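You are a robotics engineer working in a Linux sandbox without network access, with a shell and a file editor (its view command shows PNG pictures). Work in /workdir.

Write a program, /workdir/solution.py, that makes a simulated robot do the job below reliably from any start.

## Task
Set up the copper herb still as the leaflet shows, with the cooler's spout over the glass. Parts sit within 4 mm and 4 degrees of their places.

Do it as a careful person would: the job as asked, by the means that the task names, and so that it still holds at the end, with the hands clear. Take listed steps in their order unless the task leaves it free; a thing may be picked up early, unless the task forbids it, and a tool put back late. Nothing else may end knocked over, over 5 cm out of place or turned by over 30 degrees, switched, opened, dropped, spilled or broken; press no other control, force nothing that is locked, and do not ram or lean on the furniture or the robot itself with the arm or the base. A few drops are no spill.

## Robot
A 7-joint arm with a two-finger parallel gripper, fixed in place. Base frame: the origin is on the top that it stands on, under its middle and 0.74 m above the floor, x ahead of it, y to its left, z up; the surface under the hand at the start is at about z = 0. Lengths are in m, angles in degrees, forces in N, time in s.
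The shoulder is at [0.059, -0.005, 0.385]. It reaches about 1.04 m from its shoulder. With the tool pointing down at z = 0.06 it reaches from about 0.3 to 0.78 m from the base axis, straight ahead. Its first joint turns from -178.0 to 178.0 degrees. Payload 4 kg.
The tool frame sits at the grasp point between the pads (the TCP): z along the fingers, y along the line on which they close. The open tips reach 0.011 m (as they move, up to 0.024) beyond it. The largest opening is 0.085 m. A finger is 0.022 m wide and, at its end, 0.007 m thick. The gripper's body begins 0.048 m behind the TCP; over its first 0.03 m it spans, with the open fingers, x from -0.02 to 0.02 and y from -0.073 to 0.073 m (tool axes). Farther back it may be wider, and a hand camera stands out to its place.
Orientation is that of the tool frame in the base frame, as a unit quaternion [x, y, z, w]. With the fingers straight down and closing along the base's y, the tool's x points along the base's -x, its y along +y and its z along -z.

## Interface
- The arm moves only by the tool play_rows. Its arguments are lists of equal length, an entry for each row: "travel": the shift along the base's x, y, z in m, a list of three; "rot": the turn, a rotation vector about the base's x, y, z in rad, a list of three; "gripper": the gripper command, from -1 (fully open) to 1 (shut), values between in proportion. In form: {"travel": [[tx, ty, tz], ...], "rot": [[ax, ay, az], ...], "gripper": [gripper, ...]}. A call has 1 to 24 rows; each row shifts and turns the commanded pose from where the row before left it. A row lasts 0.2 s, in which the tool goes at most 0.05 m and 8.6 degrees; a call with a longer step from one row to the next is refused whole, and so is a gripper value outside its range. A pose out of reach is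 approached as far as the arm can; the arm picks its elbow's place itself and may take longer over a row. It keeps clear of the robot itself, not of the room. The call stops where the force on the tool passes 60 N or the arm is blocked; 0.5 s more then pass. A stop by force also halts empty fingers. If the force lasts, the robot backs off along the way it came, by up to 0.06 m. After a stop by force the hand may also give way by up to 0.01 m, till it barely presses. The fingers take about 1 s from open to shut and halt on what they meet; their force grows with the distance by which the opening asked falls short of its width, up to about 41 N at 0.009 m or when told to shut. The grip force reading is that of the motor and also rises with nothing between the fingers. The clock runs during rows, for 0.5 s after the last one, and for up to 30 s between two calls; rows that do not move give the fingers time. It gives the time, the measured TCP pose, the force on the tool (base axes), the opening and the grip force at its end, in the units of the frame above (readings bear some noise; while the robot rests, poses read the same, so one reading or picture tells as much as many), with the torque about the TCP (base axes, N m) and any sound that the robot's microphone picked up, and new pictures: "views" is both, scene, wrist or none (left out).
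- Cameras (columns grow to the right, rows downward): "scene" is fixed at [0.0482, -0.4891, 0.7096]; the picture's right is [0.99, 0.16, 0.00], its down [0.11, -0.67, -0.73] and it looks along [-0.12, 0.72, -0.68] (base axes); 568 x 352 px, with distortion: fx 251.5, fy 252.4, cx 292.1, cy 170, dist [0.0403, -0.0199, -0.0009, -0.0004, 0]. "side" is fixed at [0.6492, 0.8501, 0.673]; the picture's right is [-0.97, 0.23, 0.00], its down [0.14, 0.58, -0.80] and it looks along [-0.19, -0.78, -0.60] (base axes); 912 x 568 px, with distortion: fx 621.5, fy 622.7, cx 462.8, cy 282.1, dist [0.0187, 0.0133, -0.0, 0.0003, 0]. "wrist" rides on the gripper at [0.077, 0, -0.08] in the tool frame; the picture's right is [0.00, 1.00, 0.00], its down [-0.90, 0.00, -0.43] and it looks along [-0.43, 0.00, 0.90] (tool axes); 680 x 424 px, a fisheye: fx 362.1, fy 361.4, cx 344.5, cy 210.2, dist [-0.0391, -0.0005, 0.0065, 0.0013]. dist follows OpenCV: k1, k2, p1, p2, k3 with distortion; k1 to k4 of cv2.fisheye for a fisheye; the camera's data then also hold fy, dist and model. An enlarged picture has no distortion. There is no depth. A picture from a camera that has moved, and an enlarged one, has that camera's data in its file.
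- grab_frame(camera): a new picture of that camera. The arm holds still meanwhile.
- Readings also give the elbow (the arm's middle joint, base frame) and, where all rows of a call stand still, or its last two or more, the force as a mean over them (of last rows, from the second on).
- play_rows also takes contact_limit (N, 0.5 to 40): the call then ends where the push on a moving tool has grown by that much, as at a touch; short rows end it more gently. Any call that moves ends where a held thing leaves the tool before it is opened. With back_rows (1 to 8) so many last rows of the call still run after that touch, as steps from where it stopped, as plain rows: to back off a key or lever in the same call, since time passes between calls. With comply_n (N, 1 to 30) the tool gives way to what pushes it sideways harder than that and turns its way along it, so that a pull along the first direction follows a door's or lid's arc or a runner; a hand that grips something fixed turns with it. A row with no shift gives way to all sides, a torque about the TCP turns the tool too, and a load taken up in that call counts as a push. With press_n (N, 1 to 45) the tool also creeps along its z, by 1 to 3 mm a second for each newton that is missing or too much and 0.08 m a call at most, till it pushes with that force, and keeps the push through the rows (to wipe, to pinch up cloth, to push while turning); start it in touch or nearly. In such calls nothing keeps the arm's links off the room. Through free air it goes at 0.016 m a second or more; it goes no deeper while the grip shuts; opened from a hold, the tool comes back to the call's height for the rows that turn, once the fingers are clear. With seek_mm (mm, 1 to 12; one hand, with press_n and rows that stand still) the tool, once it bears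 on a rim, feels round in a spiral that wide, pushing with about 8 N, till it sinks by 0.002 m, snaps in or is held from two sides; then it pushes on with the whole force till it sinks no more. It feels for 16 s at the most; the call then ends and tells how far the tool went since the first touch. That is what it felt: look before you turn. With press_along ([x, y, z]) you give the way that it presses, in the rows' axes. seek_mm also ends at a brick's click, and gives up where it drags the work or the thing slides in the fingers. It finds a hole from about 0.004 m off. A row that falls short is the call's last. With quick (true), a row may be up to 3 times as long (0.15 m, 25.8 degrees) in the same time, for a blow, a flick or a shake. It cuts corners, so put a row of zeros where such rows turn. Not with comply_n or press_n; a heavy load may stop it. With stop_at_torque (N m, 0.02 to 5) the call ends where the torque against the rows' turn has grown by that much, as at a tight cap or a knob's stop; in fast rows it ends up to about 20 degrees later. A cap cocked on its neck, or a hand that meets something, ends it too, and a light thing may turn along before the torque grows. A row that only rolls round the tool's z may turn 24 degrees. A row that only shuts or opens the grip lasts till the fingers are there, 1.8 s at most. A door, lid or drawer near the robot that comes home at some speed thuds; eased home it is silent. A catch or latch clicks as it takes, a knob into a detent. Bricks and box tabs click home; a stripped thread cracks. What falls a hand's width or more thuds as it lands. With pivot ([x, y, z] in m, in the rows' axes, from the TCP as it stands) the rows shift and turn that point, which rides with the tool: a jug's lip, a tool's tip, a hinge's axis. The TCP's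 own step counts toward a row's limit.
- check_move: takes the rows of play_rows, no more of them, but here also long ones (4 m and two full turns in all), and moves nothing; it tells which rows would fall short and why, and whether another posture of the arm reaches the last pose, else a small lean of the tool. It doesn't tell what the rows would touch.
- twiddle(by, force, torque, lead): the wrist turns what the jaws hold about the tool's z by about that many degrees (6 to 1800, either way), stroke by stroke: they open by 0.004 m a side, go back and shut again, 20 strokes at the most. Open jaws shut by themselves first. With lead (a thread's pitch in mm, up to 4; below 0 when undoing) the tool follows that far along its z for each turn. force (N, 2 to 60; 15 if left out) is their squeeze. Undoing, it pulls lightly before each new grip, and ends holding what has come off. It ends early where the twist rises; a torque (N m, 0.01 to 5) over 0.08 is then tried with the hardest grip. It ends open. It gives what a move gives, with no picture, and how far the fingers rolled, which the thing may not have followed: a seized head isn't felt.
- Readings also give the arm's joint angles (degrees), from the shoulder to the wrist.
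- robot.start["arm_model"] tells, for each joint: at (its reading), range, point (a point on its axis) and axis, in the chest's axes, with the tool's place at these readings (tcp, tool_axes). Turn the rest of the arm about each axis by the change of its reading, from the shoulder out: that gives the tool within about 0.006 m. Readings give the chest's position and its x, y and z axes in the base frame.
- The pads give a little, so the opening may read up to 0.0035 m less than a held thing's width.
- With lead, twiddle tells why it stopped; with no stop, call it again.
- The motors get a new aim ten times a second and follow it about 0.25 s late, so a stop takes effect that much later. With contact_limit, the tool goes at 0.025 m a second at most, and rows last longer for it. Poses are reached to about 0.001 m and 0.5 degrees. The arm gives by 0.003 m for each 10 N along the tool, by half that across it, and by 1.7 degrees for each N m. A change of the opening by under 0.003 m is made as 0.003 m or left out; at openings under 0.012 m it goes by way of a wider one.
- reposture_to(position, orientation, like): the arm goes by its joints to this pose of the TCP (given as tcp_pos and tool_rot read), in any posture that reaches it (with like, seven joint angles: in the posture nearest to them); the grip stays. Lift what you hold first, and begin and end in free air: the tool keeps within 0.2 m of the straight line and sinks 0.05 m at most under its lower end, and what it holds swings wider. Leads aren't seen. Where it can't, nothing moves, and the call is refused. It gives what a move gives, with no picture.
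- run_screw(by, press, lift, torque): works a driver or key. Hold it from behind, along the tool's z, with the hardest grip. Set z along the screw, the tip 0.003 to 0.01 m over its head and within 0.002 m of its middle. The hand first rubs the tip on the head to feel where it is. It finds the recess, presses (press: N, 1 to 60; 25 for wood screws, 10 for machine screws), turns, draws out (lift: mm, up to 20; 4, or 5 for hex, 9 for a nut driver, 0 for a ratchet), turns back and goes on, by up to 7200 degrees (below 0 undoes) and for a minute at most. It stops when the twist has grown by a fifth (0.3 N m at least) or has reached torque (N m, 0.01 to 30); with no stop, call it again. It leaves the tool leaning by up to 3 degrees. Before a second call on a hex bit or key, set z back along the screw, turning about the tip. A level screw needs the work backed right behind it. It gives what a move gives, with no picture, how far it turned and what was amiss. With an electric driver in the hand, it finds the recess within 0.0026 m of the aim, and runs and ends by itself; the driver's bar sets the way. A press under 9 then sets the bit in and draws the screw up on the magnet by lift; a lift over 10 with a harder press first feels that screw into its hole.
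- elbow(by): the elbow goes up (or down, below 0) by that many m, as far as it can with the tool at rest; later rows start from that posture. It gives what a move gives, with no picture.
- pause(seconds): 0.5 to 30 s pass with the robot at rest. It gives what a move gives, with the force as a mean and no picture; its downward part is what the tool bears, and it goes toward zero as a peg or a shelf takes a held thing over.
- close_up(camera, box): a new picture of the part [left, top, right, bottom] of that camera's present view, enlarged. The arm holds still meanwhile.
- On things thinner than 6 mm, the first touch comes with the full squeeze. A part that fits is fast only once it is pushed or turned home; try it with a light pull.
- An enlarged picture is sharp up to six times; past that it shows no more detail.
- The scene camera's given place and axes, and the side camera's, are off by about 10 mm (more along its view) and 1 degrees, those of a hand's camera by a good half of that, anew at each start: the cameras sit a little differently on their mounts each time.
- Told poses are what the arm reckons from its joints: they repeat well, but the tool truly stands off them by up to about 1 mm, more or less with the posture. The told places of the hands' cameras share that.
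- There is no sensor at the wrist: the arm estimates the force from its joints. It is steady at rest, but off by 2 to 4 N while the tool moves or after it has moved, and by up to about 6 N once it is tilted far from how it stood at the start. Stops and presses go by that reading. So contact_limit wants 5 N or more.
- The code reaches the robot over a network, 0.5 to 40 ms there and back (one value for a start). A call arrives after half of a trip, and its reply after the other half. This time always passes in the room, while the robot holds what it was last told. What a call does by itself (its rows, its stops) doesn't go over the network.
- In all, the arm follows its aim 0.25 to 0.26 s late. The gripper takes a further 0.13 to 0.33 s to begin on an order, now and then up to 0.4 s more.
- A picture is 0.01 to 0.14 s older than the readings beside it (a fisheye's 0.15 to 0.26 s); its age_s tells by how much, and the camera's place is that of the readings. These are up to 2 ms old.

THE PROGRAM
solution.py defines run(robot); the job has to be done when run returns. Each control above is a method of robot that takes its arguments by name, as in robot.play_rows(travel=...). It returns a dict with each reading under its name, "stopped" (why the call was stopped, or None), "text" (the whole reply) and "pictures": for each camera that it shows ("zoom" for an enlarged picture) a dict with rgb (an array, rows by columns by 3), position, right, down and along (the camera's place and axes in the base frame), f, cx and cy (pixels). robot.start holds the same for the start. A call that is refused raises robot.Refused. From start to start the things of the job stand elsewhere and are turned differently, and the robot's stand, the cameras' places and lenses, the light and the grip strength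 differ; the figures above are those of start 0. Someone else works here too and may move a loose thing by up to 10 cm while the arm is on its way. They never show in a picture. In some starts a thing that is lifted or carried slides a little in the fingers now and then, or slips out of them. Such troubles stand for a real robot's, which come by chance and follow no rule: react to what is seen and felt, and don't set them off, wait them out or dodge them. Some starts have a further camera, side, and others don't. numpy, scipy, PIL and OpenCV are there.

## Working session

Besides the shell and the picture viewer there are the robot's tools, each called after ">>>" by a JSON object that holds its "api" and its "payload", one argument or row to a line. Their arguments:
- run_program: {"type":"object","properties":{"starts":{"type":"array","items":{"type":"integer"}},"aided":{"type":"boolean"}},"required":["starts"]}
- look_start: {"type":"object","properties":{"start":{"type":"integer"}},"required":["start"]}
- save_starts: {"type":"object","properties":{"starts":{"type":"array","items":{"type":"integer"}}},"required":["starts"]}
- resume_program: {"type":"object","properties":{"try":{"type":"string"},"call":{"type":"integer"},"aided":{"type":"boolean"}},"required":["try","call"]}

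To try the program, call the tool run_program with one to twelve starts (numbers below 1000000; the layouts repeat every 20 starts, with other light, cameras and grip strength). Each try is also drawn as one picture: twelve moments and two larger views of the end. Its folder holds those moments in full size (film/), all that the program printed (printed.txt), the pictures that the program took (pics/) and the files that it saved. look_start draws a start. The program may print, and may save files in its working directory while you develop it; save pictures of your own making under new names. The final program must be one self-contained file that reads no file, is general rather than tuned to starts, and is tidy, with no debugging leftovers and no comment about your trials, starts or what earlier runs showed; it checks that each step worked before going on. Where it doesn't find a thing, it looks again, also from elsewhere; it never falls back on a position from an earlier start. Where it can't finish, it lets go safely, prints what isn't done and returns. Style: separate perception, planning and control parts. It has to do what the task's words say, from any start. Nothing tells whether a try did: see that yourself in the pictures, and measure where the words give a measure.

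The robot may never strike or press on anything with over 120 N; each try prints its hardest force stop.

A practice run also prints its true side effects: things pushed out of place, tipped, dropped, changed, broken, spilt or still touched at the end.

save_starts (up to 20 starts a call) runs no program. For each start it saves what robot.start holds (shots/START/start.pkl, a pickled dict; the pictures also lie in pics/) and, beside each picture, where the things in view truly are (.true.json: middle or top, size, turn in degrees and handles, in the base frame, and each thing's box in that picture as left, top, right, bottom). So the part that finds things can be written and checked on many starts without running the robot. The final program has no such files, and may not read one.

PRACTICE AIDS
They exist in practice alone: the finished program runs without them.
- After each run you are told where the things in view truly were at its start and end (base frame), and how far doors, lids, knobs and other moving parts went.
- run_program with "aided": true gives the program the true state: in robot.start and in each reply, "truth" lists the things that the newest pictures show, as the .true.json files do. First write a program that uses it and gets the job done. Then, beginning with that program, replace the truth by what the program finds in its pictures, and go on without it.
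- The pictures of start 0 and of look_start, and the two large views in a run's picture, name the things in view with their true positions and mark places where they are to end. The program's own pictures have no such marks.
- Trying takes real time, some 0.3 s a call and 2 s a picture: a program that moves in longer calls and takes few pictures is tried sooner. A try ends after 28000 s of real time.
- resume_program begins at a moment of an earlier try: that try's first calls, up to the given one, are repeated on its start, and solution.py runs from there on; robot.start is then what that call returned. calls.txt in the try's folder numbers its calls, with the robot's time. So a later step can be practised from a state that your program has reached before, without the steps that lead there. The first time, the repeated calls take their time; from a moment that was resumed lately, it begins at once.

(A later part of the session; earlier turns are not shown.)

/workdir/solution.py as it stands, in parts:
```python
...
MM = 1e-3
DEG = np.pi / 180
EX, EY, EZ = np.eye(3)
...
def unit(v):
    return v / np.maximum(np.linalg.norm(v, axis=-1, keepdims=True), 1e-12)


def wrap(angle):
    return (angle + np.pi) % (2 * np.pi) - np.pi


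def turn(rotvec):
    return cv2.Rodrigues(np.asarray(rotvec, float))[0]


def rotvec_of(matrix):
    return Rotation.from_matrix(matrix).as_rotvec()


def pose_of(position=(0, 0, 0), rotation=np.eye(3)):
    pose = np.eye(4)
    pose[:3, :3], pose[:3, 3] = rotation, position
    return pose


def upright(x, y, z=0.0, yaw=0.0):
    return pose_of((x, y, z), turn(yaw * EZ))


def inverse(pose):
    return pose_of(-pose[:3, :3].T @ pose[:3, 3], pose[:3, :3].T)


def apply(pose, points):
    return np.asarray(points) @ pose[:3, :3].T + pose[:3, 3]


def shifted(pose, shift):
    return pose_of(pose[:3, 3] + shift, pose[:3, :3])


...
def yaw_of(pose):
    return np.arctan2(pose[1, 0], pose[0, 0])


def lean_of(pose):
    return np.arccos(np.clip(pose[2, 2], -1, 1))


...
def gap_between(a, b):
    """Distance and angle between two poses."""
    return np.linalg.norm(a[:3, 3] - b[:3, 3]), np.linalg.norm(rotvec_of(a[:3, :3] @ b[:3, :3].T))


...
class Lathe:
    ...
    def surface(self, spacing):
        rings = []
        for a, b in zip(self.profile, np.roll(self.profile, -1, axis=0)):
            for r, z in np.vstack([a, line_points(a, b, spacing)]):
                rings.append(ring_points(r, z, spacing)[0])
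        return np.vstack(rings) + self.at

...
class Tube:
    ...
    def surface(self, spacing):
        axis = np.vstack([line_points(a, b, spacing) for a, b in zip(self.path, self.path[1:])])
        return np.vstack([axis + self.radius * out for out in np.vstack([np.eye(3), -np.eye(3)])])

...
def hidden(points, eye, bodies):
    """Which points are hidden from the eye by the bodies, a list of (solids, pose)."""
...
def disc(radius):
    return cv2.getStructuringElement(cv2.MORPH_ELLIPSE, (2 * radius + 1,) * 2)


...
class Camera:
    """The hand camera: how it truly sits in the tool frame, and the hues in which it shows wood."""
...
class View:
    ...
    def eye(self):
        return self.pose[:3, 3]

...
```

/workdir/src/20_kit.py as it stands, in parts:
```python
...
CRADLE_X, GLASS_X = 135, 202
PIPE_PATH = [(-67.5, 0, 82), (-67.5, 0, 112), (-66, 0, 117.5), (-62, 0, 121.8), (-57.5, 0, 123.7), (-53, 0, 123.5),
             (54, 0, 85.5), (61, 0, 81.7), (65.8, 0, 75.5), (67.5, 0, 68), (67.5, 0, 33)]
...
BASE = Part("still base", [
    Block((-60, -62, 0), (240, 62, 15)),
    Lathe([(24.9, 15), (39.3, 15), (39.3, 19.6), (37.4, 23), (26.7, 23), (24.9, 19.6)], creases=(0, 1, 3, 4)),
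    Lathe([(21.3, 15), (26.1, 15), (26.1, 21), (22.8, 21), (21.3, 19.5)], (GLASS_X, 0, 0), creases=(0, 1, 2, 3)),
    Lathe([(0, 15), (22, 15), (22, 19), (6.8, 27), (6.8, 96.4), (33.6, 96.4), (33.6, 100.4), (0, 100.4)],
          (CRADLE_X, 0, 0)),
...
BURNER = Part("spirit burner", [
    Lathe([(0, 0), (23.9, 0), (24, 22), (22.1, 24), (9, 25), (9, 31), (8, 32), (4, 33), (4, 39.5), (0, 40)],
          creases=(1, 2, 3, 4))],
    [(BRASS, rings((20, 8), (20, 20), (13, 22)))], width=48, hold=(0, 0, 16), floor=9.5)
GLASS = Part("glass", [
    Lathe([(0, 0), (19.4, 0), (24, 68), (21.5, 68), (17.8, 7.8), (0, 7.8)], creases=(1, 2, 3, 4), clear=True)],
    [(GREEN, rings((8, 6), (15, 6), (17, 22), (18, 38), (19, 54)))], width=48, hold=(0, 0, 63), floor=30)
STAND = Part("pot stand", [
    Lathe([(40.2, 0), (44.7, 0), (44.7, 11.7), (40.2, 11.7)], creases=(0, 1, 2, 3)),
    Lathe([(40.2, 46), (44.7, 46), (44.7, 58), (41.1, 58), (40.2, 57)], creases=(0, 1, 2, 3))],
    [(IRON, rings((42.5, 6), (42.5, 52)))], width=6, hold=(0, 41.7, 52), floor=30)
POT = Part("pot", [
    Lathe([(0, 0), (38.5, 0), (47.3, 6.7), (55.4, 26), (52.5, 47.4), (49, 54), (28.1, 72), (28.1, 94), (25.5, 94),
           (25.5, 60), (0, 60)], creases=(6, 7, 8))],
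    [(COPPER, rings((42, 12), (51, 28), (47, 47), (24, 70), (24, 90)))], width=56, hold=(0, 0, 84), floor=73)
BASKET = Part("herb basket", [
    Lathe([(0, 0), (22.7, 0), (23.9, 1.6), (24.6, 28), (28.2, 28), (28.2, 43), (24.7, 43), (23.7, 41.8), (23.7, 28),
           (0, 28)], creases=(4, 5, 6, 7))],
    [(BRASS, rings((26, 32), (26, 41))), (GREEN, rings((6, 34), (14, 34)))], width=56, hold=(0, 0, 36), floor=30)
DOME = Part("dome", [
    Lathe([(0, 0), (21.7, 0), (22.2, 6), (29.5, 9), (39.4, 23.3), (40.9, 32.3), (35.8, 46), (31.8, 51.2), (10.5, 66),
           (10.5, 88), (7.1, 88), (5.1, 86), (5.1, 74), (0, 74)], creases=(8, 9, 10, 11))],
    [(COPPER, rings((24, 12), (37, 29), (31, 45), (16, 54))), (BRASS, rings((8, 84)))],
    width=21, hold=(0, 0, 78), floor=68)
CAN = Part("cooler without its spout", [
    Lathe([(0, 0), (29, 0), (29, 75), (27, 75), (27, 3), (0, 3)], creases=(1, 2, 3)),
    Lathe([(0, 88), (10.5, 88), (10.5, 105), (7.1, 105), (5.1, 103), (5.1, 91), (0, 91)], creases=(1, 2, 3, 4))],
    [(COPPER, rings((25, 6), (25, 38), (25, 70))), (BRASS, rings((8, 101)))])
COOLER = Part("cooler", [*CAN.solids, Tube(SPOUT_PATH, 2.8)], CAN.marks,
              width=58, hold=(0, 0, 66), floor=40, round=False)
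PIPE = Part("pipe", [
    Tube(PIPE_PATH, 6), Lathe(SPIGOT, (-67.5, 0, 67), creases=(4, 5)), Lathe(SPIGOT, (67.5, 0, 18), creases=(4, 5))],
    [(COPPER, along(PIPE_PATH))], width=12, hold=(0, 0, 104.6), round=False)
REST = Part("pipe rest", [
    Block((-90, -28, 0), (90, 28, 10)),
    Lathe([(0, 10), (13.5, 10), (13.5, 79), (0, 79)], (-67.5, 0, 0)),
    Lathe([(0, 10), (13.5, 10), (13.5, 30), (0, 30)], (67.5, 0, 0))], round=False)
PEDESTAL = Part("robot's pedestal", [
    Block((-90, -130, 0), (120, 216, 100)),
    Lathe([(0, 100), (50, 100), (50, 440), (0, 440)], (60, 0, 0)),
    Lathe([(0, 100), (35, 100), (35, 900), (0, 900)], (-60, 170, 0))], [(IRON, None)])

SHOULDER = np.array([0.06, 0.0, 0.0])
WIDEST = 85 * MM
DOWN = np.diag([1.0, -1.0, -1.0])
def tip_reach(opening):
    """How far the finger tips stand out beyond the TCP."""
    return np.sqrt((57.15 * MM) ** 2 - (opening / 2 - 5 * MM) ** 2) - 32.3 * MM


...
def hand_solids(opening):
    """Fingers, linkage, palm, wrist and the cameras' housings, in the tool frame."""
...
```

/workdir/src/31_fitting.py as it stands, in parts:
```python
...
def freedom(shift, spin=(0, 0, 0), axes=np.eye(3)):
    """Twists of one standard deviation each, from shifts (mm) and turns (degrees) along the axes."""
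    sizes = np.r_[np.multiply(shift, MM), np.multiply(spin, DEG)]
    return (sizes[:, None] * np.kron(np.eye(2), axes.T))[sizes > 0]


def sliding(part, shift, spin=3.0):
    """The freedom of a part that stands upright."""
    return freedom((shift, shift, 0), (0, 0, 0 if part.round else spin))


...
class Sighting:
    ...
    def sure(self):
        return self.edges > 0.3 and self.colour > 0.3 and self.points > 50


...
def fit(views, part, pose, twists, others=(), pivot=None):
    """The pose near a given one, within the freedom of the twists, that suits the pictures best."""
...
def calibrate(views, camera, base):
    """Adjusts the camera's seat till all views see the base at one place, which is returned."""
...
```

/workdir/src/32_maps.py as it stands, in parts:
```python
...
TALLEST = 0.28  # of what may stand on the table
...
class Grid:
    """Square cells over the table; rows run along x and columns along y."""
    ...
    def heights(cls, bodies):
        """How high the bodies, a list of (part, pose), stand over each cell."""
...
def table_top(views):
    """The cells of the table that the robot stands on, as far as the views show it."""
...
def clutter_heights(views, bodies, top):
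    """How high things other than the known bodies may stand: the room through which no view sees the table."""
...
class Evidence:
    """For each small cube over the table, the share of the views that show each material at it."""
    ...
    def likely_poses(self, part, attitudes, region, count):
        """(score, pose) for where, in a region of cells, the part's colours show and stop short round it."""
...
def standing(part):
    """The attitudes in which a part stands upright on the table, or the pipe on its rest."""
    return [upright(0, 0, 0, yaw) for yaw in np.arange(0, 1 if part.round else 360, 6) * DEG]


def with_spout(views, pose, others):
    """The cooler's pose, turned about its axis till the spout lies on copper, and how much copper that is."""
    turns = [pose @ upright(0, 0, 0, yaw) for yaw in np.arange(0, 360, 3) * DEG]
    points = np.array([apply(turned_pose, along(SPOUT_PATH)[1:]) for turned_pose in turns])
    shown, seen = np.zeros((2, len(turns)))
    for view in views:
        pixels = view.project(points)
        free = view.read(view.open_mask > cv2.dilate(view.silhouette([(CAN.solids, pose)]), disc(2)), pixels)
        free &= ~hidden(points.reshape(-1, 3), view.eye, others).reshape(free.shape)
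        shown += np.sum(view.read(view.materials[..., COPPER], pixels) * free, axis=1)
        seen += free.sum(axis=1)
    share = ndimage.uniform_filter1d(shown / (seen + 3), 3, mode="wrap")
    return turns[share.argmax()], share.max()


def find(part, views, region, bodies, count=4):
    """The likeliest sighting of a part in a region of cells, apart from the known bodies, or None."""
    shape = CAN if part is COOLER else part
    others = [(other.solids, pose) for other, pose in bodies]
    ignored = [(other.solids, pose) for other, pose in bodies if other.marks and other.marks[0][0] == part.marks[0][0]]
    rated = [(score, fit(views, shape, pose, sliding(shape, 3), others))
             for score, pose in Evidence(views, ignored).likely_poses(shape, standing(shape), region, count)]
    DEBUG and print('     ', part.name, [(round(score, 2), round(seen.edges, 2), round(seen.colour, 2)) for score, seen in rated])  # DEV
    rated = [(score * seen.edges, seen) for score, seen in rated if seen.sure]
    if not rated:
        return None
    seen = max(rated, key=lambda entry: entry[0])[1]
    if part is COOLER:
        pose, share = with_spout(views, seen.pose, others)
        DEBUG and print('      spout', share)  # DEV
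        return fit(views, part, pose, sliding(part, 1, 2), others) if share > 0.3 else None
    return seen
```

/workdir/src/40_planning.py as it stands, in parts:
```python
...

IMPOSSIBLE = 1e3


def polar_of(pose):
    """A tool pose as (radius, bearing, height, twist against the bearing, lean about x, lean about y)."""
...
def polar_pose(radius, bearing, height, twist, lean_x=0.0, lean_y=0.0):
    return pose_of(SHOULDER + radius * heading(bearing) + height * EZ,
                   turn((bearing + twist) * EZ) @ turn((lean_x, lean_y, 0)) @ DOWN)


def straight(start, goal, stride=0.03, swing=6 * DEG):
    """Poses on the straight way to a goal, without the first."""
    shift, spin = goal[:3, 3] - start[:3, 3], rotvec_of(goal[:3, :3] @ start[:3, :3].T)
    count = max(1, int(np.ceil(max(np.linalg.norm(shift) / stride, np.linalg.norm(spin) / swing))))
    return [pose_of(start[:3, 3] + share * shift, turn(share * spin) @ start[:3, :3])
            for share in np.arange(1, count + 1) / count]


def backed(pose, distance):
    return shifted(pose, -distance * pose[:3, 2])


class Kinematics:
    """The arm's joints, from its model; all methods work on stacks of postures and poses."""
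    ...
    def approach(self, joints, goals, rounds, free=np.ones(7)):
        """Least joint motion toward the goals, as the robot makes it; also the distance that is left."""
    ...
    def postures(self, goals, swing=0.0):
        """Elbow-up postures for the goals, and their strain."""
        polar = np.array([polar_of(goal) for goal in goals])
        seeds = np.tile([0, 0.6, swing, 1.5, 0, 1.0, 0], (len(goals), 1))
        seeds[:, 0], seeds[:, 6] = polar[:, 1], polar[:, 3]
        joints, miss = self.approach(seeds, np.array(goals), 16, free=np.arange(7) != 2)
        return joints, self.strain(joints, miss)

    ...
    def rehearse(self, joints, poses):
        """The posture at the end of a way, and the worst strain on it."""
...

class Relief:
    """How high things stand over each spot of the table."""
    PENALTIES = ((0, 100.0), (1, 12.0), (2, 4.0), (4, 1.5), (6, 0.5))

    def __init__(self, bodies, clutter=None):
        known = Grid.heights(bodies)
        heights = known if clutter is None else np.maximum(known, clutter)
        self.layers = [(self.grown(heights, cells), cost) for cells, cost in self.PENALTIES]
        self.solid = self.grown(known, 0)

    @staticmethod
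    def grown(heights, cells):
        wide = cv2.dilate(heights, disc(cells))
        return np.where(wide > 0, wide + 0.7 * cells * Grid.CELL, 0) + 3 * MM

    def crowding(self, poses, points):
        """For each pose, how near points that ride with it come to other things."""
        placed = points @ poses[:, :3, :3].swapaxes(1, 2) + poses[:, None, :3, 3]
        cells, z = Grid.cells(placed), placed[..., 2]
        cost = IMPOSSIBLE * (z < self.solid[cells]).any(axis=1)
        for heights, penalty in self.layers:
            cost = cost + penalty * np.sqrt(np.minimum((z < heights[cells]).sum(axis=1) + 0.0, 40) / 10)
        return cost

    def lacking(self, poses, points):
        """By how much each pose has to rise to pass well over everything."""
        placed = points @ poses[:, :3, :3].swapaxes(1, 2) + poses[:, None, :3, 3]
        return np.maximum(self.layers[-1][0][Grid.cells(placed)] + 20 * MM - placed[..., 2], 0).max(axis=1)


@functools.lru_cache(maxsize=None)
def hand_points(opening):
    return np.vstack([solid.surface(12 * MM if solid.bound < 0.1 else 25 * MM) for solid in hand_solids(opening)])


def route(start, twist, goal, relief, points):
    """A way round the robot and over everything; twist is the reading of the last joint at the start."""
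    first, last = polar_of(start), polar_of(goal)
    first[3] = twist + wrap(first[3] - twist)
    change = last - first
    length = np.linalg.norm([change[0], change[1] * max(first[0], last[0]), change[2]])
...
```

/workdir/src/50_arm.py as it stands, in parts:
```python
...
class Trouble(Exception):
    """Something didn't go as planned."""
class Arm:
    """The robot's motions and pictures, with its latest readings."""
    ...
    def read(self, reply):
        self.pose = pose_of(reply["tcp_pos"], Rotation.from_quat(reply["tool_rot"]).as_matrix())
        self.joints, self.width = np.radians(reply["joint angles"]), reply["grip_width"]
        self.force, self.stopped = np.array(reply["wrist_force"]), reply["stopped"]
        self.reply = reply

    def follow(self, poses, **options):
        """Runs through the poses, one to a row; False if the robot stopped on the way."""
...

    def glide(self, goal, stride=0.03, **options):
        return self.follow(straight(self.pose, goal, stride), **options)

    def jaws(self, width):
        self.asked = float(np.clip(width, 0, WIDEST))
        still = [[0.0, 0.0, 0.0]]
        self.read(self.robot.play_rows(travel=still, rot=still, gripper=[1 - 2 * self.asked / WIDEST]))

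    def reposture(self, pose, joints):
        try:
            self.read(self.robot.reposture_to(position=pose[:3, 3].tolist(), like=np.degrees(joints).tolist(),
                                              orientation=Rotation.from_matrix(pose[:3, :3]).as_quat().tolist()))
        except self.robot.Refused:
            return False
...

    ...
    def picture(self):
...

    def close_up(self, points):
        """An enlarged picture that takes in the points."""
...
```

```bash
cd /workdir && cp -r src src_ctx2 && python - <<'EOF'
import re
p='src/40_planning.py'; s=open(p).read()
head=s[:s.index('class Relief:')]
new='''class Relief:
    """How high things stand over each spot of the table."""
    PENALTIES = {0: 100.0, 1: 12.0, 2: 4.0, 4: 1.5, 7: 0.5}  # by the number of cells between

    def __init__(self, bodies, clutter):
        known = Grid.heights(bodies)
        self.layers = {cells: self.grown(np.maximum(known, clutter), cells) for cells in self.PENALTIES}
        self.solid = self.grown(known, 0)

    @staticmethod
    def grown(heights, cells):
        wide = cv2.dilate(heights, disc(cells))
        return np.where(wide > 0, wide + 0.7 * cells * Grid.CELL + 1.5 * MM, 0) + 1.5 * MM

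    @staticmethod
    def footprint(poses, points):
        placed = points @ poses[:, :3, :3].swapaxes(1, 2) + poses[:, None, :3, 3]
        return Grid.cells(placed), placed[..., 2]

    def crowding(self, poses, points):
        """For each pose, how near points that ride with it come to other things."""
        cells, z = self.footprint(poses, points)
        cost = IMPOSSIBLE * (z < self.solid[cells]).any(axis=1)
        for margin, penalty in self.PENALTIES.items():
            cost = cost + penalty * np.sqrt(np.minimum((z < self.layers[margin][cells]).sum(axis=1), 40) / 10)
        return cost

    def lacking(self, poses, points, margin):
        """By how much each pose has to rise to pass over everything with a margin of so many cells."""
        cells, z = self.footprint(poses, points)
        return np.maximum(np.maximum(self.layers[margin][cells], margin * Grid.CELL) - z, 0).max(axis=1)


@functools.lru_cache(maxsize=None)
def hand_points(opening):
    return np.vstack([solid.surface(12 * MM if solid.bound < 0.1 else 25 * MM) for solid in hand_solids(opening)])


def sweep_line(start, twist, goal):
    """Level poses on an arc round the robot; twist is the reading of the last joint at the start."""
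    first, last = polar_of(start), polar_of(goal)
    first[3] = twist + wrap(first[3] - twist)
    first[2] = last[2] = min(first[2], last[2])
    change = last - first
    length = np.hypot(change[0], change[1] * max(first[0], last[0]))
    swing = np.hypot(change[1] + change[3], np.linalg.norm(change[4:]))
    count = int(max(length / 0.015, swing / (6 * DEG))) + 2
    return np.array([polar_pose(*(first + share * change)) for share in np.linspace(0, 1, count)])


def bent(line, first, second):
    """A line pushed aside by so much after one and two thirds of its length."""
    aside = np.interp(np.linspace(0, 3, len(line)), range(4), (0, first, second, 0))
    poses = line.copy()
    poses[:, :3, 3] += np.outer(aside, np.cross(EZ, unit(line[-1, :3, 3] - line[0, :3, 3])))
    return poses


def raised(line, start, goal, lift):
    """The corners of a way from start to goal along a line that is raised by at least the lifts."""
    lift = np.minimum(ndimage.maximum_filter1d(lift, 3), np.maximum(CEILING - line[:, 2, 3], 0))
    lift[[0, -1]] = np.maximum(lift[[0, -1]], np.array([start[2, 3], goal[2, 3]]) - line[0, 2, 3])
    steps = np.abs(np.subtract.outer(np.arange(len(line)), np.arange(len(line))))
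    poses = line.copy()
    poses[:, 2, 3] += np.max(lift - 0.03 * steps, axis=1)
    return [start, *poses, goal]


def traced(corners, stride, swing):
    """Poses along the corners, without the first, at most a stride and a swing apart."""
    poses = [corners[0]]
    for corner, following in zip(corners[1:], [*corners[2:], None]):
        if following is not None and np.all(np.less(gap_between(poses[-1], following), (stride, swing))):
            continue
        poses += straight(poses[-1], corner, stride, swing)
    return poses[1:]


def aligned(part, pose, goal):
    """The goal, turned about its axis to be like the pose if the part is round."""
    relative = inverse(goal) @ pose
    spin = np.arctan2(relative[1, 0] - relative[0, 1], relative[0, 0] + relative[1, 1])
    return goal @ upright(0, 0, 0, spin) if part.round else goal


def opening_for(part):
    return min(part.width + 24 * MM, WIDEST)


def grip_on(part, pitch, side, roll, depth):
    """The tool's pose in the part's frame: pitched about the closing line, the tips a depth past the hold."""
    rotation = turn((0 if side > 0 else np.pi) * EZ) @ DOWN @ turn(pitch * EY)
    rotation = turn(roll * unit(np.subtract(PIPE_PATH[6], PIPE_PATH[5]))) @ rotation
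    tip = tip_reach(part.width)
    tool = pose_of(part.hold - (tip - depth) * rotation[:, 2], rotation)
    lowest = apply(tool, [(-11 * MM, 0, tip), (11 * MM, 0, tip)])[:, 2].min()
    return shifted(tool, max(part.floor - lowest, 0) * EZ)


@functools.lru_cache(maxsize=None)
def grips_on(part):
    """All grips, as the tool's poses in the part's frame, and their costs."""
    pitches = np.radians([0, -12, 12, -24, 24, -34, 34, -44, 44, -54, 54, 64])
    if part is PIPE:
        options = [(pitch - side * 19.5 * DEG, side, roll * DEG, 14 * MM, (pitch / 0.5) ** 2)
                   for side in (-1, 1) for roll in (-25, 25) for pitch in pitches[:9]]
    else:
        options = [(pitch, side, 0, 14 * MM, (pitch / 0.5) ** 2)
                   for side in ((1, -1) if part is STAND else (1,)) for pitch in pitches]
    spins = np.array([upright(0, 0, 0, yaw) for yaw in np.arange(0, 1 if part is PIPE else 360, 15) * DEG])
    grips = np.array([spins @ grip_on(part, *option[:4]) for option in options])
    return grips, np.array([[option[4]] * len(spins) for option in options])


@dataclass
class Plan:
    """How one part is taken and set down: the tool's poses at both ends."""
    pick: np.ndarray
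    place: np.ndarray
    posture: np.ndarray


class Planner:
    HOVER, LIFT = 0.09, 0.03

    def __init__(self, start):
        self.kinematics = Kinematics(start)

    def passage(self, start, joints, goal, relief):
        """A high way for the empty hand and the posture at its end, or None."""
        line = sweep_line(start, joints[6], goal)
        lift = relief.lacking(line, hand_points(WIDEST), 7)
        for level in (SAFE, 0.25, 0.15):
            way = traced(raised(line, start, goal, np.maximum(lift, level - line[:, 2, 3])), 0.045, 8 * DEG)
            end, strain = self.kinematics.rehearse(joints, way)
            if strain < IMPOSSIBLE:
                return way, end
        return None

    def carry(self, part, held, start, joints, goal, relief):
        """A low, slow way for a held part, round other things rather than over them, and the posture at its end."""
        points = np.vstack([hand_points(part.width), apply(held, part.skin[::3])])
        line, ways = sweep_line(start, joints[6], goal), []
        for detour in itertools.product((0, -0.06, 0.06, -0.13, 0.13), repeat=2):
            poses = bent(line, *detour)
            lift = relief.lacking(poses, points, 4)
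            corners = np.array(raised(poses, start, goal, lift))
            steps = np.linalg.norm(np.diff(corners[:, :3, 3], axis=0), axis=1)
            ways.append((steps @ (0.04 + corners[1:, 2, 3] - line[0, 2, 3]) + 0.01 * np.sum(lift > CEILING), corners))
        for _, corners in sorted(ways, key=lambda entry: entry[0])[:5]:
            end, strain = self.kinematics.rehearse(joints, traced(corners, 0.045, 8 * DEG))
            if strain < IMPOSSIBLE:
                return traced(corners, 0.018, 6 * DEG), end
        return None

    def rate(self, part, tools, relief, swing):
        """Cost and posture of reaching down to each tool pose from where it hovers."""
        joints, cost = self.kinematics.postures([backed(tool, self.HOVER) for tool in tools], swing)
        cost += self.kinematics.strain(*self.kinematics.approach(joints, tools, 6))
        able = np.flatnonzero(cost < IMPOSSIBLE)
        if len(able):
            stages = [(0, part.width)] + [(back, opening_for(part)) for back in (0, 0.03, 0.06)]
            cost[able] += np.max([relief.crowding(np.array([backed(tool, back) for tool in tools[able]]),
                                                  hand_points(opening)) for back, opening in stages], axis=0)
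        return cost, joints

    def transfer(self, part, here, there, relief, joints_now):
        """The best plan to move a part from here to there, or None."""
        grips, grip_cost = grips_on(part)
        spins = grips.shape[1]
        picks, places = (pose @ grips.reshape(-1, 4, 4) for pose in (here, there))
        for swing in (0.0, -0.6, 0.6):
            pick_cost, joints = self.rate(part, picks, relief, swing)
            place_cost, ends = self.rate(part, places, relief, swing)
            pick_cost += grip_cost.ravel() + 0.05 * np.abs(joints[:, 6] - joints_now[6])
            pairs = [(pick_cost[i] + place_cost[j] + 0.2 * abs(joints[i, 6] - ends[j, 6]), i, j)
                     for i in np.flatnonzero(pick_cost < IMPOSSIBLE)
                     for j in (range(i - i % spins, i - i % spins + spins) if part.round else [i])]
            for cost, i, j in sorted(pairs)[:20]:
                plan = Plan(picks[i], places[j], joints[i])
                if cost < IMPOSSIBLE and self.feasible(part, here, plan, relief):
                    DEBUG and print(f"   plan {part.name}: cost {cost:.1f} pick {pick_cost[i]:.1f} q {np.degrees(joints[i]).round()} -> {np.degrees(ends[j]).round()}")  # DEV
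                    return plan
        return None

    def feasible(self, part, here, plan, relief):
        lifted, above = shifted(plan.pick, self.LIFT * EZ), shifted(plan.place, self.LIFT * EZ)
        joints, strain = self.kinematics.rehearse(
            plan.posture, traced([backed(plan.pick, self.HOVER), plan.pick, lifted], 0.03, 6 * DEG))
        carried = strain < IMPOSSIBLE and self.carry(part, inverse(plan.pick) @ here, lifted, joints, above, relief)
        ending = traced([above, plan.place, backed(plan.place, 0.05)], 0.03, 6 * DEG)
        return bool(carried) and self.kinematics.rehearse(carried[1], ending)[1] < IMPOSSIBLE

    def lookout(self, point, distance, relief, joints_now, seen_from=(), screens=(), slant=30 * DEG):
        """A pose and posture from which the camera has a clear view of a point, unlike the views so far."""
        tools, ranges = [], []
        for azimuth, pitch, factor in itertools.product(
                np.arange(0, 360, 20) * DEG, np.radians([-20, 0, 20, 40, 55, 70]), (1, 1.25, 1.6)):
            rotation = turn(azimuth * EZ) @ DOWN @ turn(pitch * EY)
            ahead = apply(Camera.NOMINAL, factor * distance * unit(np.array([0, -0.1, 1])))
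            tools.append(pose_of(point - rotation @ ahead, rotation))
            ranges.append(factor)
        tools = np.array(tools)
        joints, cost = self.kinematics.postures(tools)
        eyes = (tools @ Camera.NOMINAL)[:, :3, 3]
        sights = unit(eyes - point)
        cost += IMPOSSIBLE * (relief.lacking(tools, hand_points(WIDEST), 7) > 0) + 4 * np.array(ranges)
        cost += 0.3 * np.abs(joints[:, 6] - joints_now[6]) + 4 * (np.arccos(sights[:, 2]) - slant) ** 2
        for earlier in seen_from:
            cost += 6 * np.maximum(1 - np.linalg.norm(sights - unit(earlier - point), axis=1) / 0.9, 0)
        for k in np.flatnonzero(cost < IMPOSSIBLE):
            cost[k] += 10 * hidden(point + 0.015 * np.array([EX, -EX, EY, -EY, EZ]), eyes[k], screens).mean()
        best = cost.argmin()
        return (tools[best], joints[best]) if cost[best] < IMPOSSIBLE else None
'''
head=head.replace("IMPOSSIBLE = 1e3\n","IMPOSSIBLE = 1e3\nSAFE, CEILING = 0.33, 0.42  # heights of the TCP: above all clutter, and the highest of any way\n")
open(p,'w').write(head+new)

p='src/20_kit.py'; s=open(p).read()
s=s.replace("SHOULDER = np.array","""# The leaflet's steps: each part's place along and above the base, how deep it sits, and what it is centred on.
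SEATS = {BURNER: (0, 15, 8, ()), GLASS: (GLASS_X, 15, 6, ()), STAND: (0, 15, 8, ()), POT: (0, 66, 7, (STAND,)),
         BASKET: (0, 132, 28, (POT,)), DOME: (0, 166, 9, (BASKET,)), COOLER: (CRADLE_X, 100.4, 16, ()),
         PIPE: (CRADLE_X / 2, 175, 12, (DOME, COOLER))}

SHOULDER = np.array""")
open(p,'w').write(s)

p='src/32_maps.py'; s=open(p).read()
s=s[:s.index('def find(')]+'''def candidates(part, views, region, bodies, count=4):
    """Sightings of a part in a region of cells, apart from the known bodies, the likeliest first."""
    shape = CAN if part is COOLER else part
    others = [(other.solids, pose) for other, pose in bodies]
    ignored = [(other.solids, pose) for other, pose in bodies if other.marks and other.marks[0][0] == part.marks[0][0]]
    rated = [(score, fit(views, shape, pose, sliding(shape, 3), others))
             for score, pose in Evidence(views, ignored).likely_poses(shape, standing(shape), region, count)]
    DEBUG and print('     ', part.name, [(round(float(score), 2), round(float(seen.edges), 2), round(seen.colour, 2)) for score, seen in rated])  # DEV
    for _, seen in sorted(rated, key=lambda entry: -entry[0] * entry[1].edges):
        if seen.edges > 0.2 and seen.colour > 0.3:
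            yield fit(views, part, with_spout(views, seen.pose, others), sliding(part, 1, 2), others) \\
                if part is COOLER else seen


class Scene:
    """What is known of the table: its extent, where the parts are and how high other things stand."""

    def __init__(self):
        self.poses, self.seated = {PEDESTAL: np.eye(4)}, set()
        self.top, self.clutter = np.ones(Grid.SHAPE, np.uint8), np.full(Grid.SHAPE, TALLEST, np.float32)

    @property
    def missing(self):
        return [part for part in (BASE, POT, DOME, COOLER, PIPE, STAND, BASKET, BURNER, GLASS) if part not in self.poses]

    def bodies(self, apart=None):
        return [(part, pose) for part, pose in self.poses.items() if part is not apart]

    def screens(self, apart=None):
        return [(part.solids, pose) for part, pose in self.bodies(apart)]

    def seat(self, part):
        """Where a part belongs, going by the base and the parts that it rests on."""
        x, z, _, bearers = SEATS[part]
        seat = self.poses[BASE] @ upright(x * MM, 0, z * MM)
        if bearers:
            centres = np.array([self.poses[bearer][:2, 3] for bearer in bearers])
            yaw = np.arctan2(*(centres[-1] - centres[0])[::-1])
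            seat = upright(*centres.mean(axis=0), z * MM, yaw)
        return seat
'''
s=s.replace('till the spout lies on copper, and how much copper that is."""','till the spout lies on copper."""').replace("return turns[share.argmax()], share.max()","return turns[share.argmax()]")
open(p,'w').write(s)

p='src/31_fitting.py'; s=open(p).read()
s=s.replace("return self.edges > 0.3 and self.colour > 0.3 and self.points > 50","return self.edges > 0.36 and self.colour > 0.1 and self.points > 50")
open(p,'w').write(s)
EOF
cat > src/60_job.py <<'EOF'


# ======================================================================================
# Control: the job
# ======================================================================================

class Job:
    """Finds the kit and sets its parts in their seats one by one, checking each step."""

    def __init__(self, robot):
        self.arm, self.planner, self.scene = Arm(robot), Planner(robot.start), Scene()
        self.held = None

    # ---- getting about ----

    def relief(self, apart=None):
        """The heights of all things; a part that is missing might stand anywhere."""
        unknown = np.float32(0.14 if self.scene.missing else 0)
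        return Relief(self.scene.bodies(apart), np.maximum(self.scene.clutter, unknown))

    def travel(self, goal, posture):
        """Takes the empty hand to a pose, in about the given posture."""
        arm, planner, relief = self.arm, self.planner, self.relief()
        passage = planner.passage(arm.pose, arm.joints, goal, relief)
        if not passage or np.abs(passage[1] - posture).max() > 25 * DEG:
            radius, bearing, _, twist, *lean = polar_of(goal)
            gate = polar_pose(np.clip(radius, 0.36, 0.5), bearing, CEILING, twist, *np.multiply(lean, 0.5))
            inward = planner.passage(arm.pose, arm.joints, gate, relief)
            arm.move(inward[0] if inward else straight(arm.pose, shifted(arm.pose, (CEILING - arm.pose[2, 3]) * EZ)))
            outward = planner.passage(goal, posture, gate, relief)
            if not outward or not arm.reposture(gate, outward[1]):
                raise Trouble("the arm has no posture for a place")
            passage = [*outward[0][-2::-1], goal], posture
        arm.move(passage[0])

    def look_toward(self, point, distance, views=(), apart=None, slant=30 * DEG):
        """Brings the camera to where it sees a point from another side than the views do."""
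        lookout = self.planner.lookout(point, distance, self.relief(), self.arm.joints, [view.eye for view in views],
                                       self.scene.screens(apart), slant)
        if not lookout:
            raise Trouble("there is no place from which to look")
        self.travel(*lookout)

    # ---- finding things ----

    def sweep(self, views, variant):
        """Adds pictures of the whole table to the views; the hand stays over what has been seen to be table."""
        shift, twist = (0, 12, -8)[variant % 3] * DEG, (40, -60, 80)[variant % 3] * DEG
        pending = [polar_pose(0.33, bearing * DEG + shift, 0.36, twist * (-1) ** (k + 1), 0, -15 * DEG)
                   for k, bearing in enumerate(range(-90, 91, 30))]
        pending += [polar_pose(0.58, bearing * DEG + shift, 0.34, 0, 0, -35 * DEG) for bearing in range(-75, 76, 25)]
        while True:
            self.scene.top = np.maximum(table_top(views), self.scene.top)
            inner = cv2.erode(self.scene.top, disc(8))
            ready = [k for k, pose in enumerate(pending) if inner[Grid.cells(pose[:3, 3])]]
            if not ready:
                return
            goal = pending.pop(min(ready, key=lambda k: gap_between(self.arm.pose, pending[k])[0]))
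            self.travel(goal, self.planner.kinematics.postures([goal])[0][0])
            note('survey')  # DEV
            views.append(self.arm.picture())

    def find_base(self, views):
        """Finds the base and, by close looks at it from three sides, how the camera sits on the hand."""
        scene, camera = self.scene, self.arm.camera
        for _, pose in Evidence(views, scene.screens()).likely_poses(BASE, standing(BASE), scene.top, 3):
            seat, close_ups = camera.pose, []
            scene.poses[BASE] = calibrate(views, camera, pose)
            scene.clutter = clutter_heights(views, scene.bodies(), scene.top)
            for _ in range(3):
                self.look_toward(apply(scene.poses[BASE], (0.095, 0, 0.04)), 0.3, close_ups, BASE)
                note('base')  # DEV
                close_ups.append(self.arm.close_up(apply(scene.poses[BASE], BASE.skin)))
            scene.poses[BASE] = calibrate(views + close_ups, camera, scene.poses[BASE])
            seen = fit(close_ups, BASE, scene.poses[BASE], sliding(BASE, 1, 0.3))
            report('base', BASE, seen)  # DEV
            if seen.sure:
                return
            camera.pose = seat
            del scene.poses[BASE]

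    def locate(self, part, views, region):
        """Looks for a part in the views, and has a close look where they leave doubt."""
        scene = self.scene
        for seen in candidates(part, views, region, scene.bodies()):
            if not seen.sure:
                self.look_toward(apply(seen.pose, part.centre), 0.28)
                note('doubt ' + part.name)  # DEV
                seen = self.inspect(part, seen.pose, sliding(part, 3))
            report('found', part, seen)  # DEV
            if seen.sure:
                scene.poses[part] = seen.pose
                if part is PIPE:
                    scene.poses[REST] = seen.pose
                return

    def survey(self):
        scene, views = self.scene, [self.arm.first_view]
        for variant in range(3):
            self.sweep(views, variant)
            if BASE in scene.missing:
                self.find_base(views)
            if BASE not in scene.missing:
                for part in scene.missing:
                    self.locate(part, views, scene.top)
            if not scene.missing:
                scene.clutter = clutter_heights(views, scene.bodies(), scene.top)
                return
        raise Trouble("not found: " + ", ".join(part.name for part in scene.missing))

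    def search(self, part):
        """Finds a part again that is no longer where it was."""
        scene, views = self.scene, []
        spot = apply(scene.poses.pop(part), part.centre) * (1, 1, 0)
        for _ in range(4):
            self.look_toward(spot + 0.03 * EZ, 0.33, views)
            note('search ' + part.name)  # DEV
            views.append(self.arm.picture())
        self.locate(part, views, np.uint8(np.linalg.norm(Grid.centres() - spot, axis=2) < 0.25))
        for variant in range(2):
            if part in scene.missing:
                self.sweep(views, variant)
                self.locate(part, views, scene.top)
        if part in scene.missing:
            raise Trouble(f"the {part.name} is not to be found")

    def inspect(self, part, pose, twists):
        """A part as a close-up shows it near a pose."""
        return fit([self.arm.close_up(apply(pose, part.skin))], part, pose, twists, self.scene.screens(part))

    def confirm(self, part, tolerance):
        """Checks by a close-up that a part stands about where it is thought to, and notes where exactly."""
        pose = self.scene.poses[part]
        seen = self.inspect(part, pose, sliding(part, tolerance))
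        report(tag(), part, seen)  # DEV
        if not seen.sure:
            raise Trouble(f"the {part.name} is not where it was")
        self.scene.poses[part] = seen.pose
        return seen.pose

    # ---- moving a part ----

    def take(self, part, plan):
        arm, grip = self.arm, inverse(self.scene.poses[part]) @ plan.pick
        arm.jaws(opening_for(part))
        self.travel(backed(plan.pick, Planner.HOVER), plan.posture)
        note('hover ' + part.name)  # DEV
        pick = self.confirm(part, 3) @ grip
        arm.move(traced([arm.pose, backed(pick, Planner.HOVER - 0.015), pick], 0.005, 2 * DEG), contact_limit=12)
        note('open ' + part.name)  # DEV
        self.confirm(part, 1.5)
        arm.jaws(0)
        if abs(arm.width - part.width) > 4 * MM:
            raise Trouble(f"the fingers missed the {part.name}")
        note('shut ' + part.name)  # DEV
        self.held = inverse(arm.pose) @ self.confirm(part, 1.5)

    def bear(self, part, way, **options):
        """Moves the hand with a part in it; False if the robot stopped on the way."""
        arrived = self.arm.follow(way, **options)
        self.scene.poses[part] = self.arm.pose @ self.held
        if "left the tool" in (self.arm.stopped or "") or abs(self.arm.width - part.width) > 4 * MM:
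            self.held = None
            raise Trouble(f"the {part.name} slipped out of the fingers")
        return arrived

    def check_hold(self, part):
        """Sees how the part lies in the fingers now."""
        arm = self.arm
        pose = arm.pose @ self.held
        view = arm.close_up(apply(pose, part.skin))
        pose = arm.pose @ self.held
        seen = fit([view], part, pose, freedom((2, 0.3, 2), (0.5, 2, 0.5), arm.pose[:3, :3]), pivot=apply(pose, part.hold))
        report(tag(), part, seen, inverse(pose) @ seen.pose)  # DEV
        if seen.sure:
            self.held = inverse(arm.pose) @ seen.pose

    def set_down(self, part, plan, goal, depth):
        arm = self.arm

        def tool_at(height):
            return shifted(aligned(part, plan.place @ self.held, goal), height * EZ) @ inverse(self.held)

        self.bear(part, straight(arm.pose, shifted(arm.pose, Planner.LIFT * EZ), 0.008))
        way = self.planner.carry(part, self.held, arm.pose, arm.joints, tool_at(depth + 0.015), self.relief(part))
        if not way or not self.bear(part, way[0]):
            raise Trouble(f"the way is blocked for the {part.name}")
        note('above ' + part.name)  # DEV
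        self.check_hold(part)
        self.bear(part, straight(arm.pose, tool_at(depth + 0.006), 0.004))
        self.bear(part, straight(arm.pose, tool_at(-0.006), 0.0015), contact_limit=6)
        note('touch ' + part.name)  # DEV
        log('touch', part.name, (arm.pose[:3, 3] - tool_at(0)[:3, 3]) / MM, arm.force, bool(arm.stopped))  # DEV
        self.check_hold(part)  # DEV
        self.held = None
        arm.jaws(part.width + 16 * MM)
        arm.follow(straight(arm.pose, backed(arm.pose, 0.08), 0.015))
        self.scene.poses[part] = goal
        note('done ' + part.name)  # DEV
        self.confirm(part, 1.5)

    def mount(self, part):
        scene = self.scene
        plan = self.planner.transfer(part, scene.poses[part], scene.seat(part), self.relief(part), self.arm.joints)
        if not plan:
            raise Trouble(f"the arm can't move the {part.name} to its seat")
        self.take(part, plan)
        self.set_down(part, plan, scene.seat(part), SEATS[part][2] * MM)
        scene.seated.add(part)

    def run(self):
        self.survey()
        for part in SEATS:
            for _ in range(4):
                try:
                    self.mount(part)
                    break
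                except Trouble as trouble:
                    print(trouble)
                    self.arm.jaws(opening_for(part))
                    self.arm.follow(straight(self.arm.pose, backed(self.arm.pose, 0.08), 0.015), contact_limit=12)
                    self.search(part)


def run(robot):
    try:
        Job(robot).run()
    except Trouble as trouble:
        print("Not done:", trouble)
EOF
python - <<'EOF'
p='/workdir/src/50_arm.py'; s=open(p).read()
a=s.index('    def glide('); b=s.index('    def jaws(')
s=s[:a]+'''    def move(self, poses, **options):
        """Like follow, but the hand has to get to the last pose."""
        if not self.follow(poses, **options) or gap_between(self.pose, poses[-1])[0] > 0.01:
            raise Trouble(f"the hand didn't get through: {self.stopped}")

'''+s[b:]
open(p,'w').write(s)
p='/workdir/src/32_maps.py'; s=open(p).read()
s=s.replace("self.top, self.clutter = np.ones(Grid.SHAPE, np.uint8)","self.top, self.clutter = np.zeros(Grid.SHAPE, np.uint8)")
open(p,'w').write(s)
EOF
cat > dev/hooks.py <<'EOF'

import pickle, traceback
np.set_printoptions(precision=1,suppress=True,linewidth=200)
class Tap:
    """logs every call"""
    def __init__(s, robot): s.r=robot; s.start=robot.start; s.Refused=robot.Refused; s.log=[]; s.tag='start'; s.truth={}; s.last=robot.start; s.note('start',{},robot.start); s.lines=[]
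    def note(s,name,kw,r):
        if 'tcp_pos' in r: s.last=r
        for t in r.get('truth') or []: s.truth[t['name']]=t
        e={k:v for k,v in r.items() if k not in('pictures','arm_model')}; e.update(call=len(s.log),name=name,tag=s.tag,tcp=s.last['tcp_pos'],rot=s.last['tool_rot'],w=s.last['grip_width'],
            pics={c:{k:v for k,v in p.items() if k!='rgb'} for c,p in (r.get('pictures') or {}).items()},cal=JOB.arm.camera.pose if JOB else None,poses={p.name:v for p,v in JOB.scene.poses.items()} if JOB else None,held=JOB.held if JOB else None); s.log.append(e)
    def __getattr__(s,name):
        def f(**kw):
            r=getattr(s.r,name)(**kw); s.note(name,kw,r); return r
        return f
NAMES={'still base':BASE,'spirit burner':BURNER,'liqueur glass':GLASS,'iron pot stand':STAND,'copper still pot':POT,'herb basket':BASKET,'copper onion dome':DOME,'copper cooler':COOLER,'swan neck pipe':PIPE,'pipe rest':REST}
def true_pose(t):
    part=NAMES[t['name']]; p=upright(*t['centre'][:2],t['foot_top_z'][0]-part.skin[:,2].min(),t['yaw']*DEG)
    return p@upright({BASE:-.09,COOLER:-.0205}.get(part,0),0)
TAP=JOB=None
def note(t): TAP.tag=t
def tag(): return TAP.tag.split()[0]
def log(*a): TAP.lines.append('#%d t%.0f '%(len(TAP.log)-1,TAP.last['time'])+' '.join(str(x) for x in a))
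def report(what,part,seen,change=None):
    t=[t for n,t in TAP.truth.items() if NAMES.get(n) is part]; s=''
    if t: T=true_pose(t[0]); s='err %s yaw %.1f tilt %s'%((apply(seen.pose,part.centre)-apply(T,part.centre))/MM,0 if part.round else wrap(yaw_of(seen.pose)-yaw_of(T))/DEG,t[0]['tilt'])
    if change is not None: s+=' change %s %s'%((apply(change,part.centre)-part.centre)/MM,rotvec_of(change[:3,:3])/DEG)
    log(what,part.name,'e%.2f c%.2f n%d lean %.1f'%(seen.edges,seen.colour,seen.points,lean_of(seen.pose)/DEG),s)
_print=print
def print(*a,**k):
    log('PRINT',*a)
    if not str(a[0]).startswith('  '): _print('#%d'%(len(TAP.log)-1),*a,**k)
_init=Job.__init__
def _new(self,robot):
    global JOB
    _init(self,robot); JOB=self
Job.__init__=_new
_run=run
DEBUG=True
def run(robot):
    global TAP,JOB
    JOB=None; TAP=Tap(robot)
    try: _run(TAP)
    except Exception: _print(traceback.format_exc()[-1200:])
    finally: pickle.dump(TAP.log,open('log.pkl','wb')); open('log.txt','w').write('\n'.join(TAP.lines)+'\n')
EOF
cat > mk.sh <<'EOF'
#!/bin/bash
# mk.sh dev [extra.py] | final
cd /workdir
if [ "$1" = dev ]; then cat src/[1-6]*.py dev/hooks.py $2 > solution.py; else cat src/[1-6]*.py | grep -v '# DEV' > solution.py; fi
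python -c "import ast;ast.parse(open('solution.py').read())" && wc -l solution.py
EOF
chmod +x mk.sh; ./mk.sh dev
```

```text
1530 solution.py
```

>>> {"api": "run_program", "payload": {
  "starts": [0,7],
  "aided": true
}}

```text
start 0: the program ran to its end; ended at 406 s after 218 calls; force stops 0; side effects: none; picture: runs/012_start0/film.png
truly, at the start (base frame, m): still base middle [0.355, 0.136, 0.058], turned 127.0 degrees; spirit burner middle [0.512, 0.245, 0.02], turned -6.0 degrees; iron pot stand middle [0.684, 0.347, 0.029], turned -154.0 degrees; copper still pot middle [0.68, 0.142, 0.047], turned -151.0 degrees; herb basket middle [0.811, 0.286, 0.022], turned -132.0 degrees; copper onion dome middle [0.153, -0.149, 0.044], turned 145.0 degrees; liqueur glass middle [0.231, -0.259, 0.034], turned 147.0 degrees; copper cooler middle [0.391, -0.158, 0.053], turned -104.0 degrees; swan neck pipe middle [0.546, -0.008, 0.074], turned -136.0 degrees; pipe rest middle [0.546, -0.008, 0.04], turned -136.0 degrees
truly, at the end (base frame, m): still base middle [0.355, 0.136, 0.058], turned 127.0 degrees; spirit burner middle [0.512, 0.245, 0.02], turned -6.0 degrees; iron pot stand middle [0.409, 0.063, 0.044], turned -116.0 degrees; copper still pot middle [0.409, 0.064, 0.113], turned -151.0 degrees; herb basket middle [0.811, 0.286, 0.022], turned -132.0 degrees; copper onion dome middle [0.153, -0.149, 0.044], turned 145.0 degrees; liqueur glass middle [0.288, 0.227, 0.049], turned -87.0 degrees; copper cooler middle [0.391, -0.158, 0.053], turned -104.0 degrees; swan neck pipe middle [0.546, -0.008, 0.074], turned -136.0 degrees; leaflet middle [0.659, -0.211, 0.133], turned -139.0 degrees; pipe rest middle [0.546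, -0.008, 0.04], turned -136.0 degrees
#53 the arm can't move the spirit burner to its seat
#71 the arm can't move the spirit burner to its seat
#87 the arm can't move the spirit burner to its seat
#105 the arm can't move the spirit burner to its seat
#194 the arm can't move the herb basket to its seat
#215 the arm can't move the herb basket to its seat
#218 Not done: the hand didn't get through: None

start 7: the program ran to its end; ended at 42 s after 31 calls; force stops 0; side effects: none; picture: runs/012_start7/film.png
truly, at the start (base frame, m): still base middle [0.331, -0.157, 0.058], turned 69.0 degrees; spirit burner middle [0.235, 0.357, 0.02], turned -150.0 degrees; iron pot stand middle [0.169, 0.218, 0.029], turned 128.0 degrees; copper still pot middle [0.408, 0.19, 0.047], turned -48.0 degrees; herb basket middle [0.302, 0.262, 0.022], turned -65.0 degrees; copper onion dome middle [0.672, -0.271, 0.044], turned -167.0 degrees; liqueur glass middle [0.623, -0.111, 0.034], turned -20.0 degrees; copper cooler middle [0.506, -0.308, 0.053], turned -81.0 degrees; swan neck pipe middle [0.521, -0.006, 0.074], turned -62.0 degrees; pipe rest middle [0.521, -0.006, 0.04], turned -62.0 degrees; leaflet middle [0.692, 0.23, 0.133], turned -47.0 degrees
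truly, at the end (base frame, m): still base middle [0.331, -0.157, 0.058], turned 69.0 degrees; spirit burner middle [0.235, 0.357, 0.02], turned -150.0 degrees; iron pot stand middle [0.169, 0.218, 0.029], turned 128.0 degrees; copper still pot middle [0.408, 0.19, 0.047], turned -48.0 degrees; herb basket middle [0.302, 0.262, 0.022], turned -65.0 degrees; copper onion dome middle [0.672, -0.271, 0.044], turned -167.0 degrees; liqueur glass middle [0.623, -0.111, 0.034], turned -20.0 degrees; copper cooler middle [0.506, -0.308, 0.053], turned -81.0 degrees; swan neck pipe middle [0.521, -0.006, 0.074], turned -62.0 degrees; ball of twine middle [0.134, 0.403, 0.035], turned -45.0 degrees
#30 Not done: the arm has no posture for a place
```

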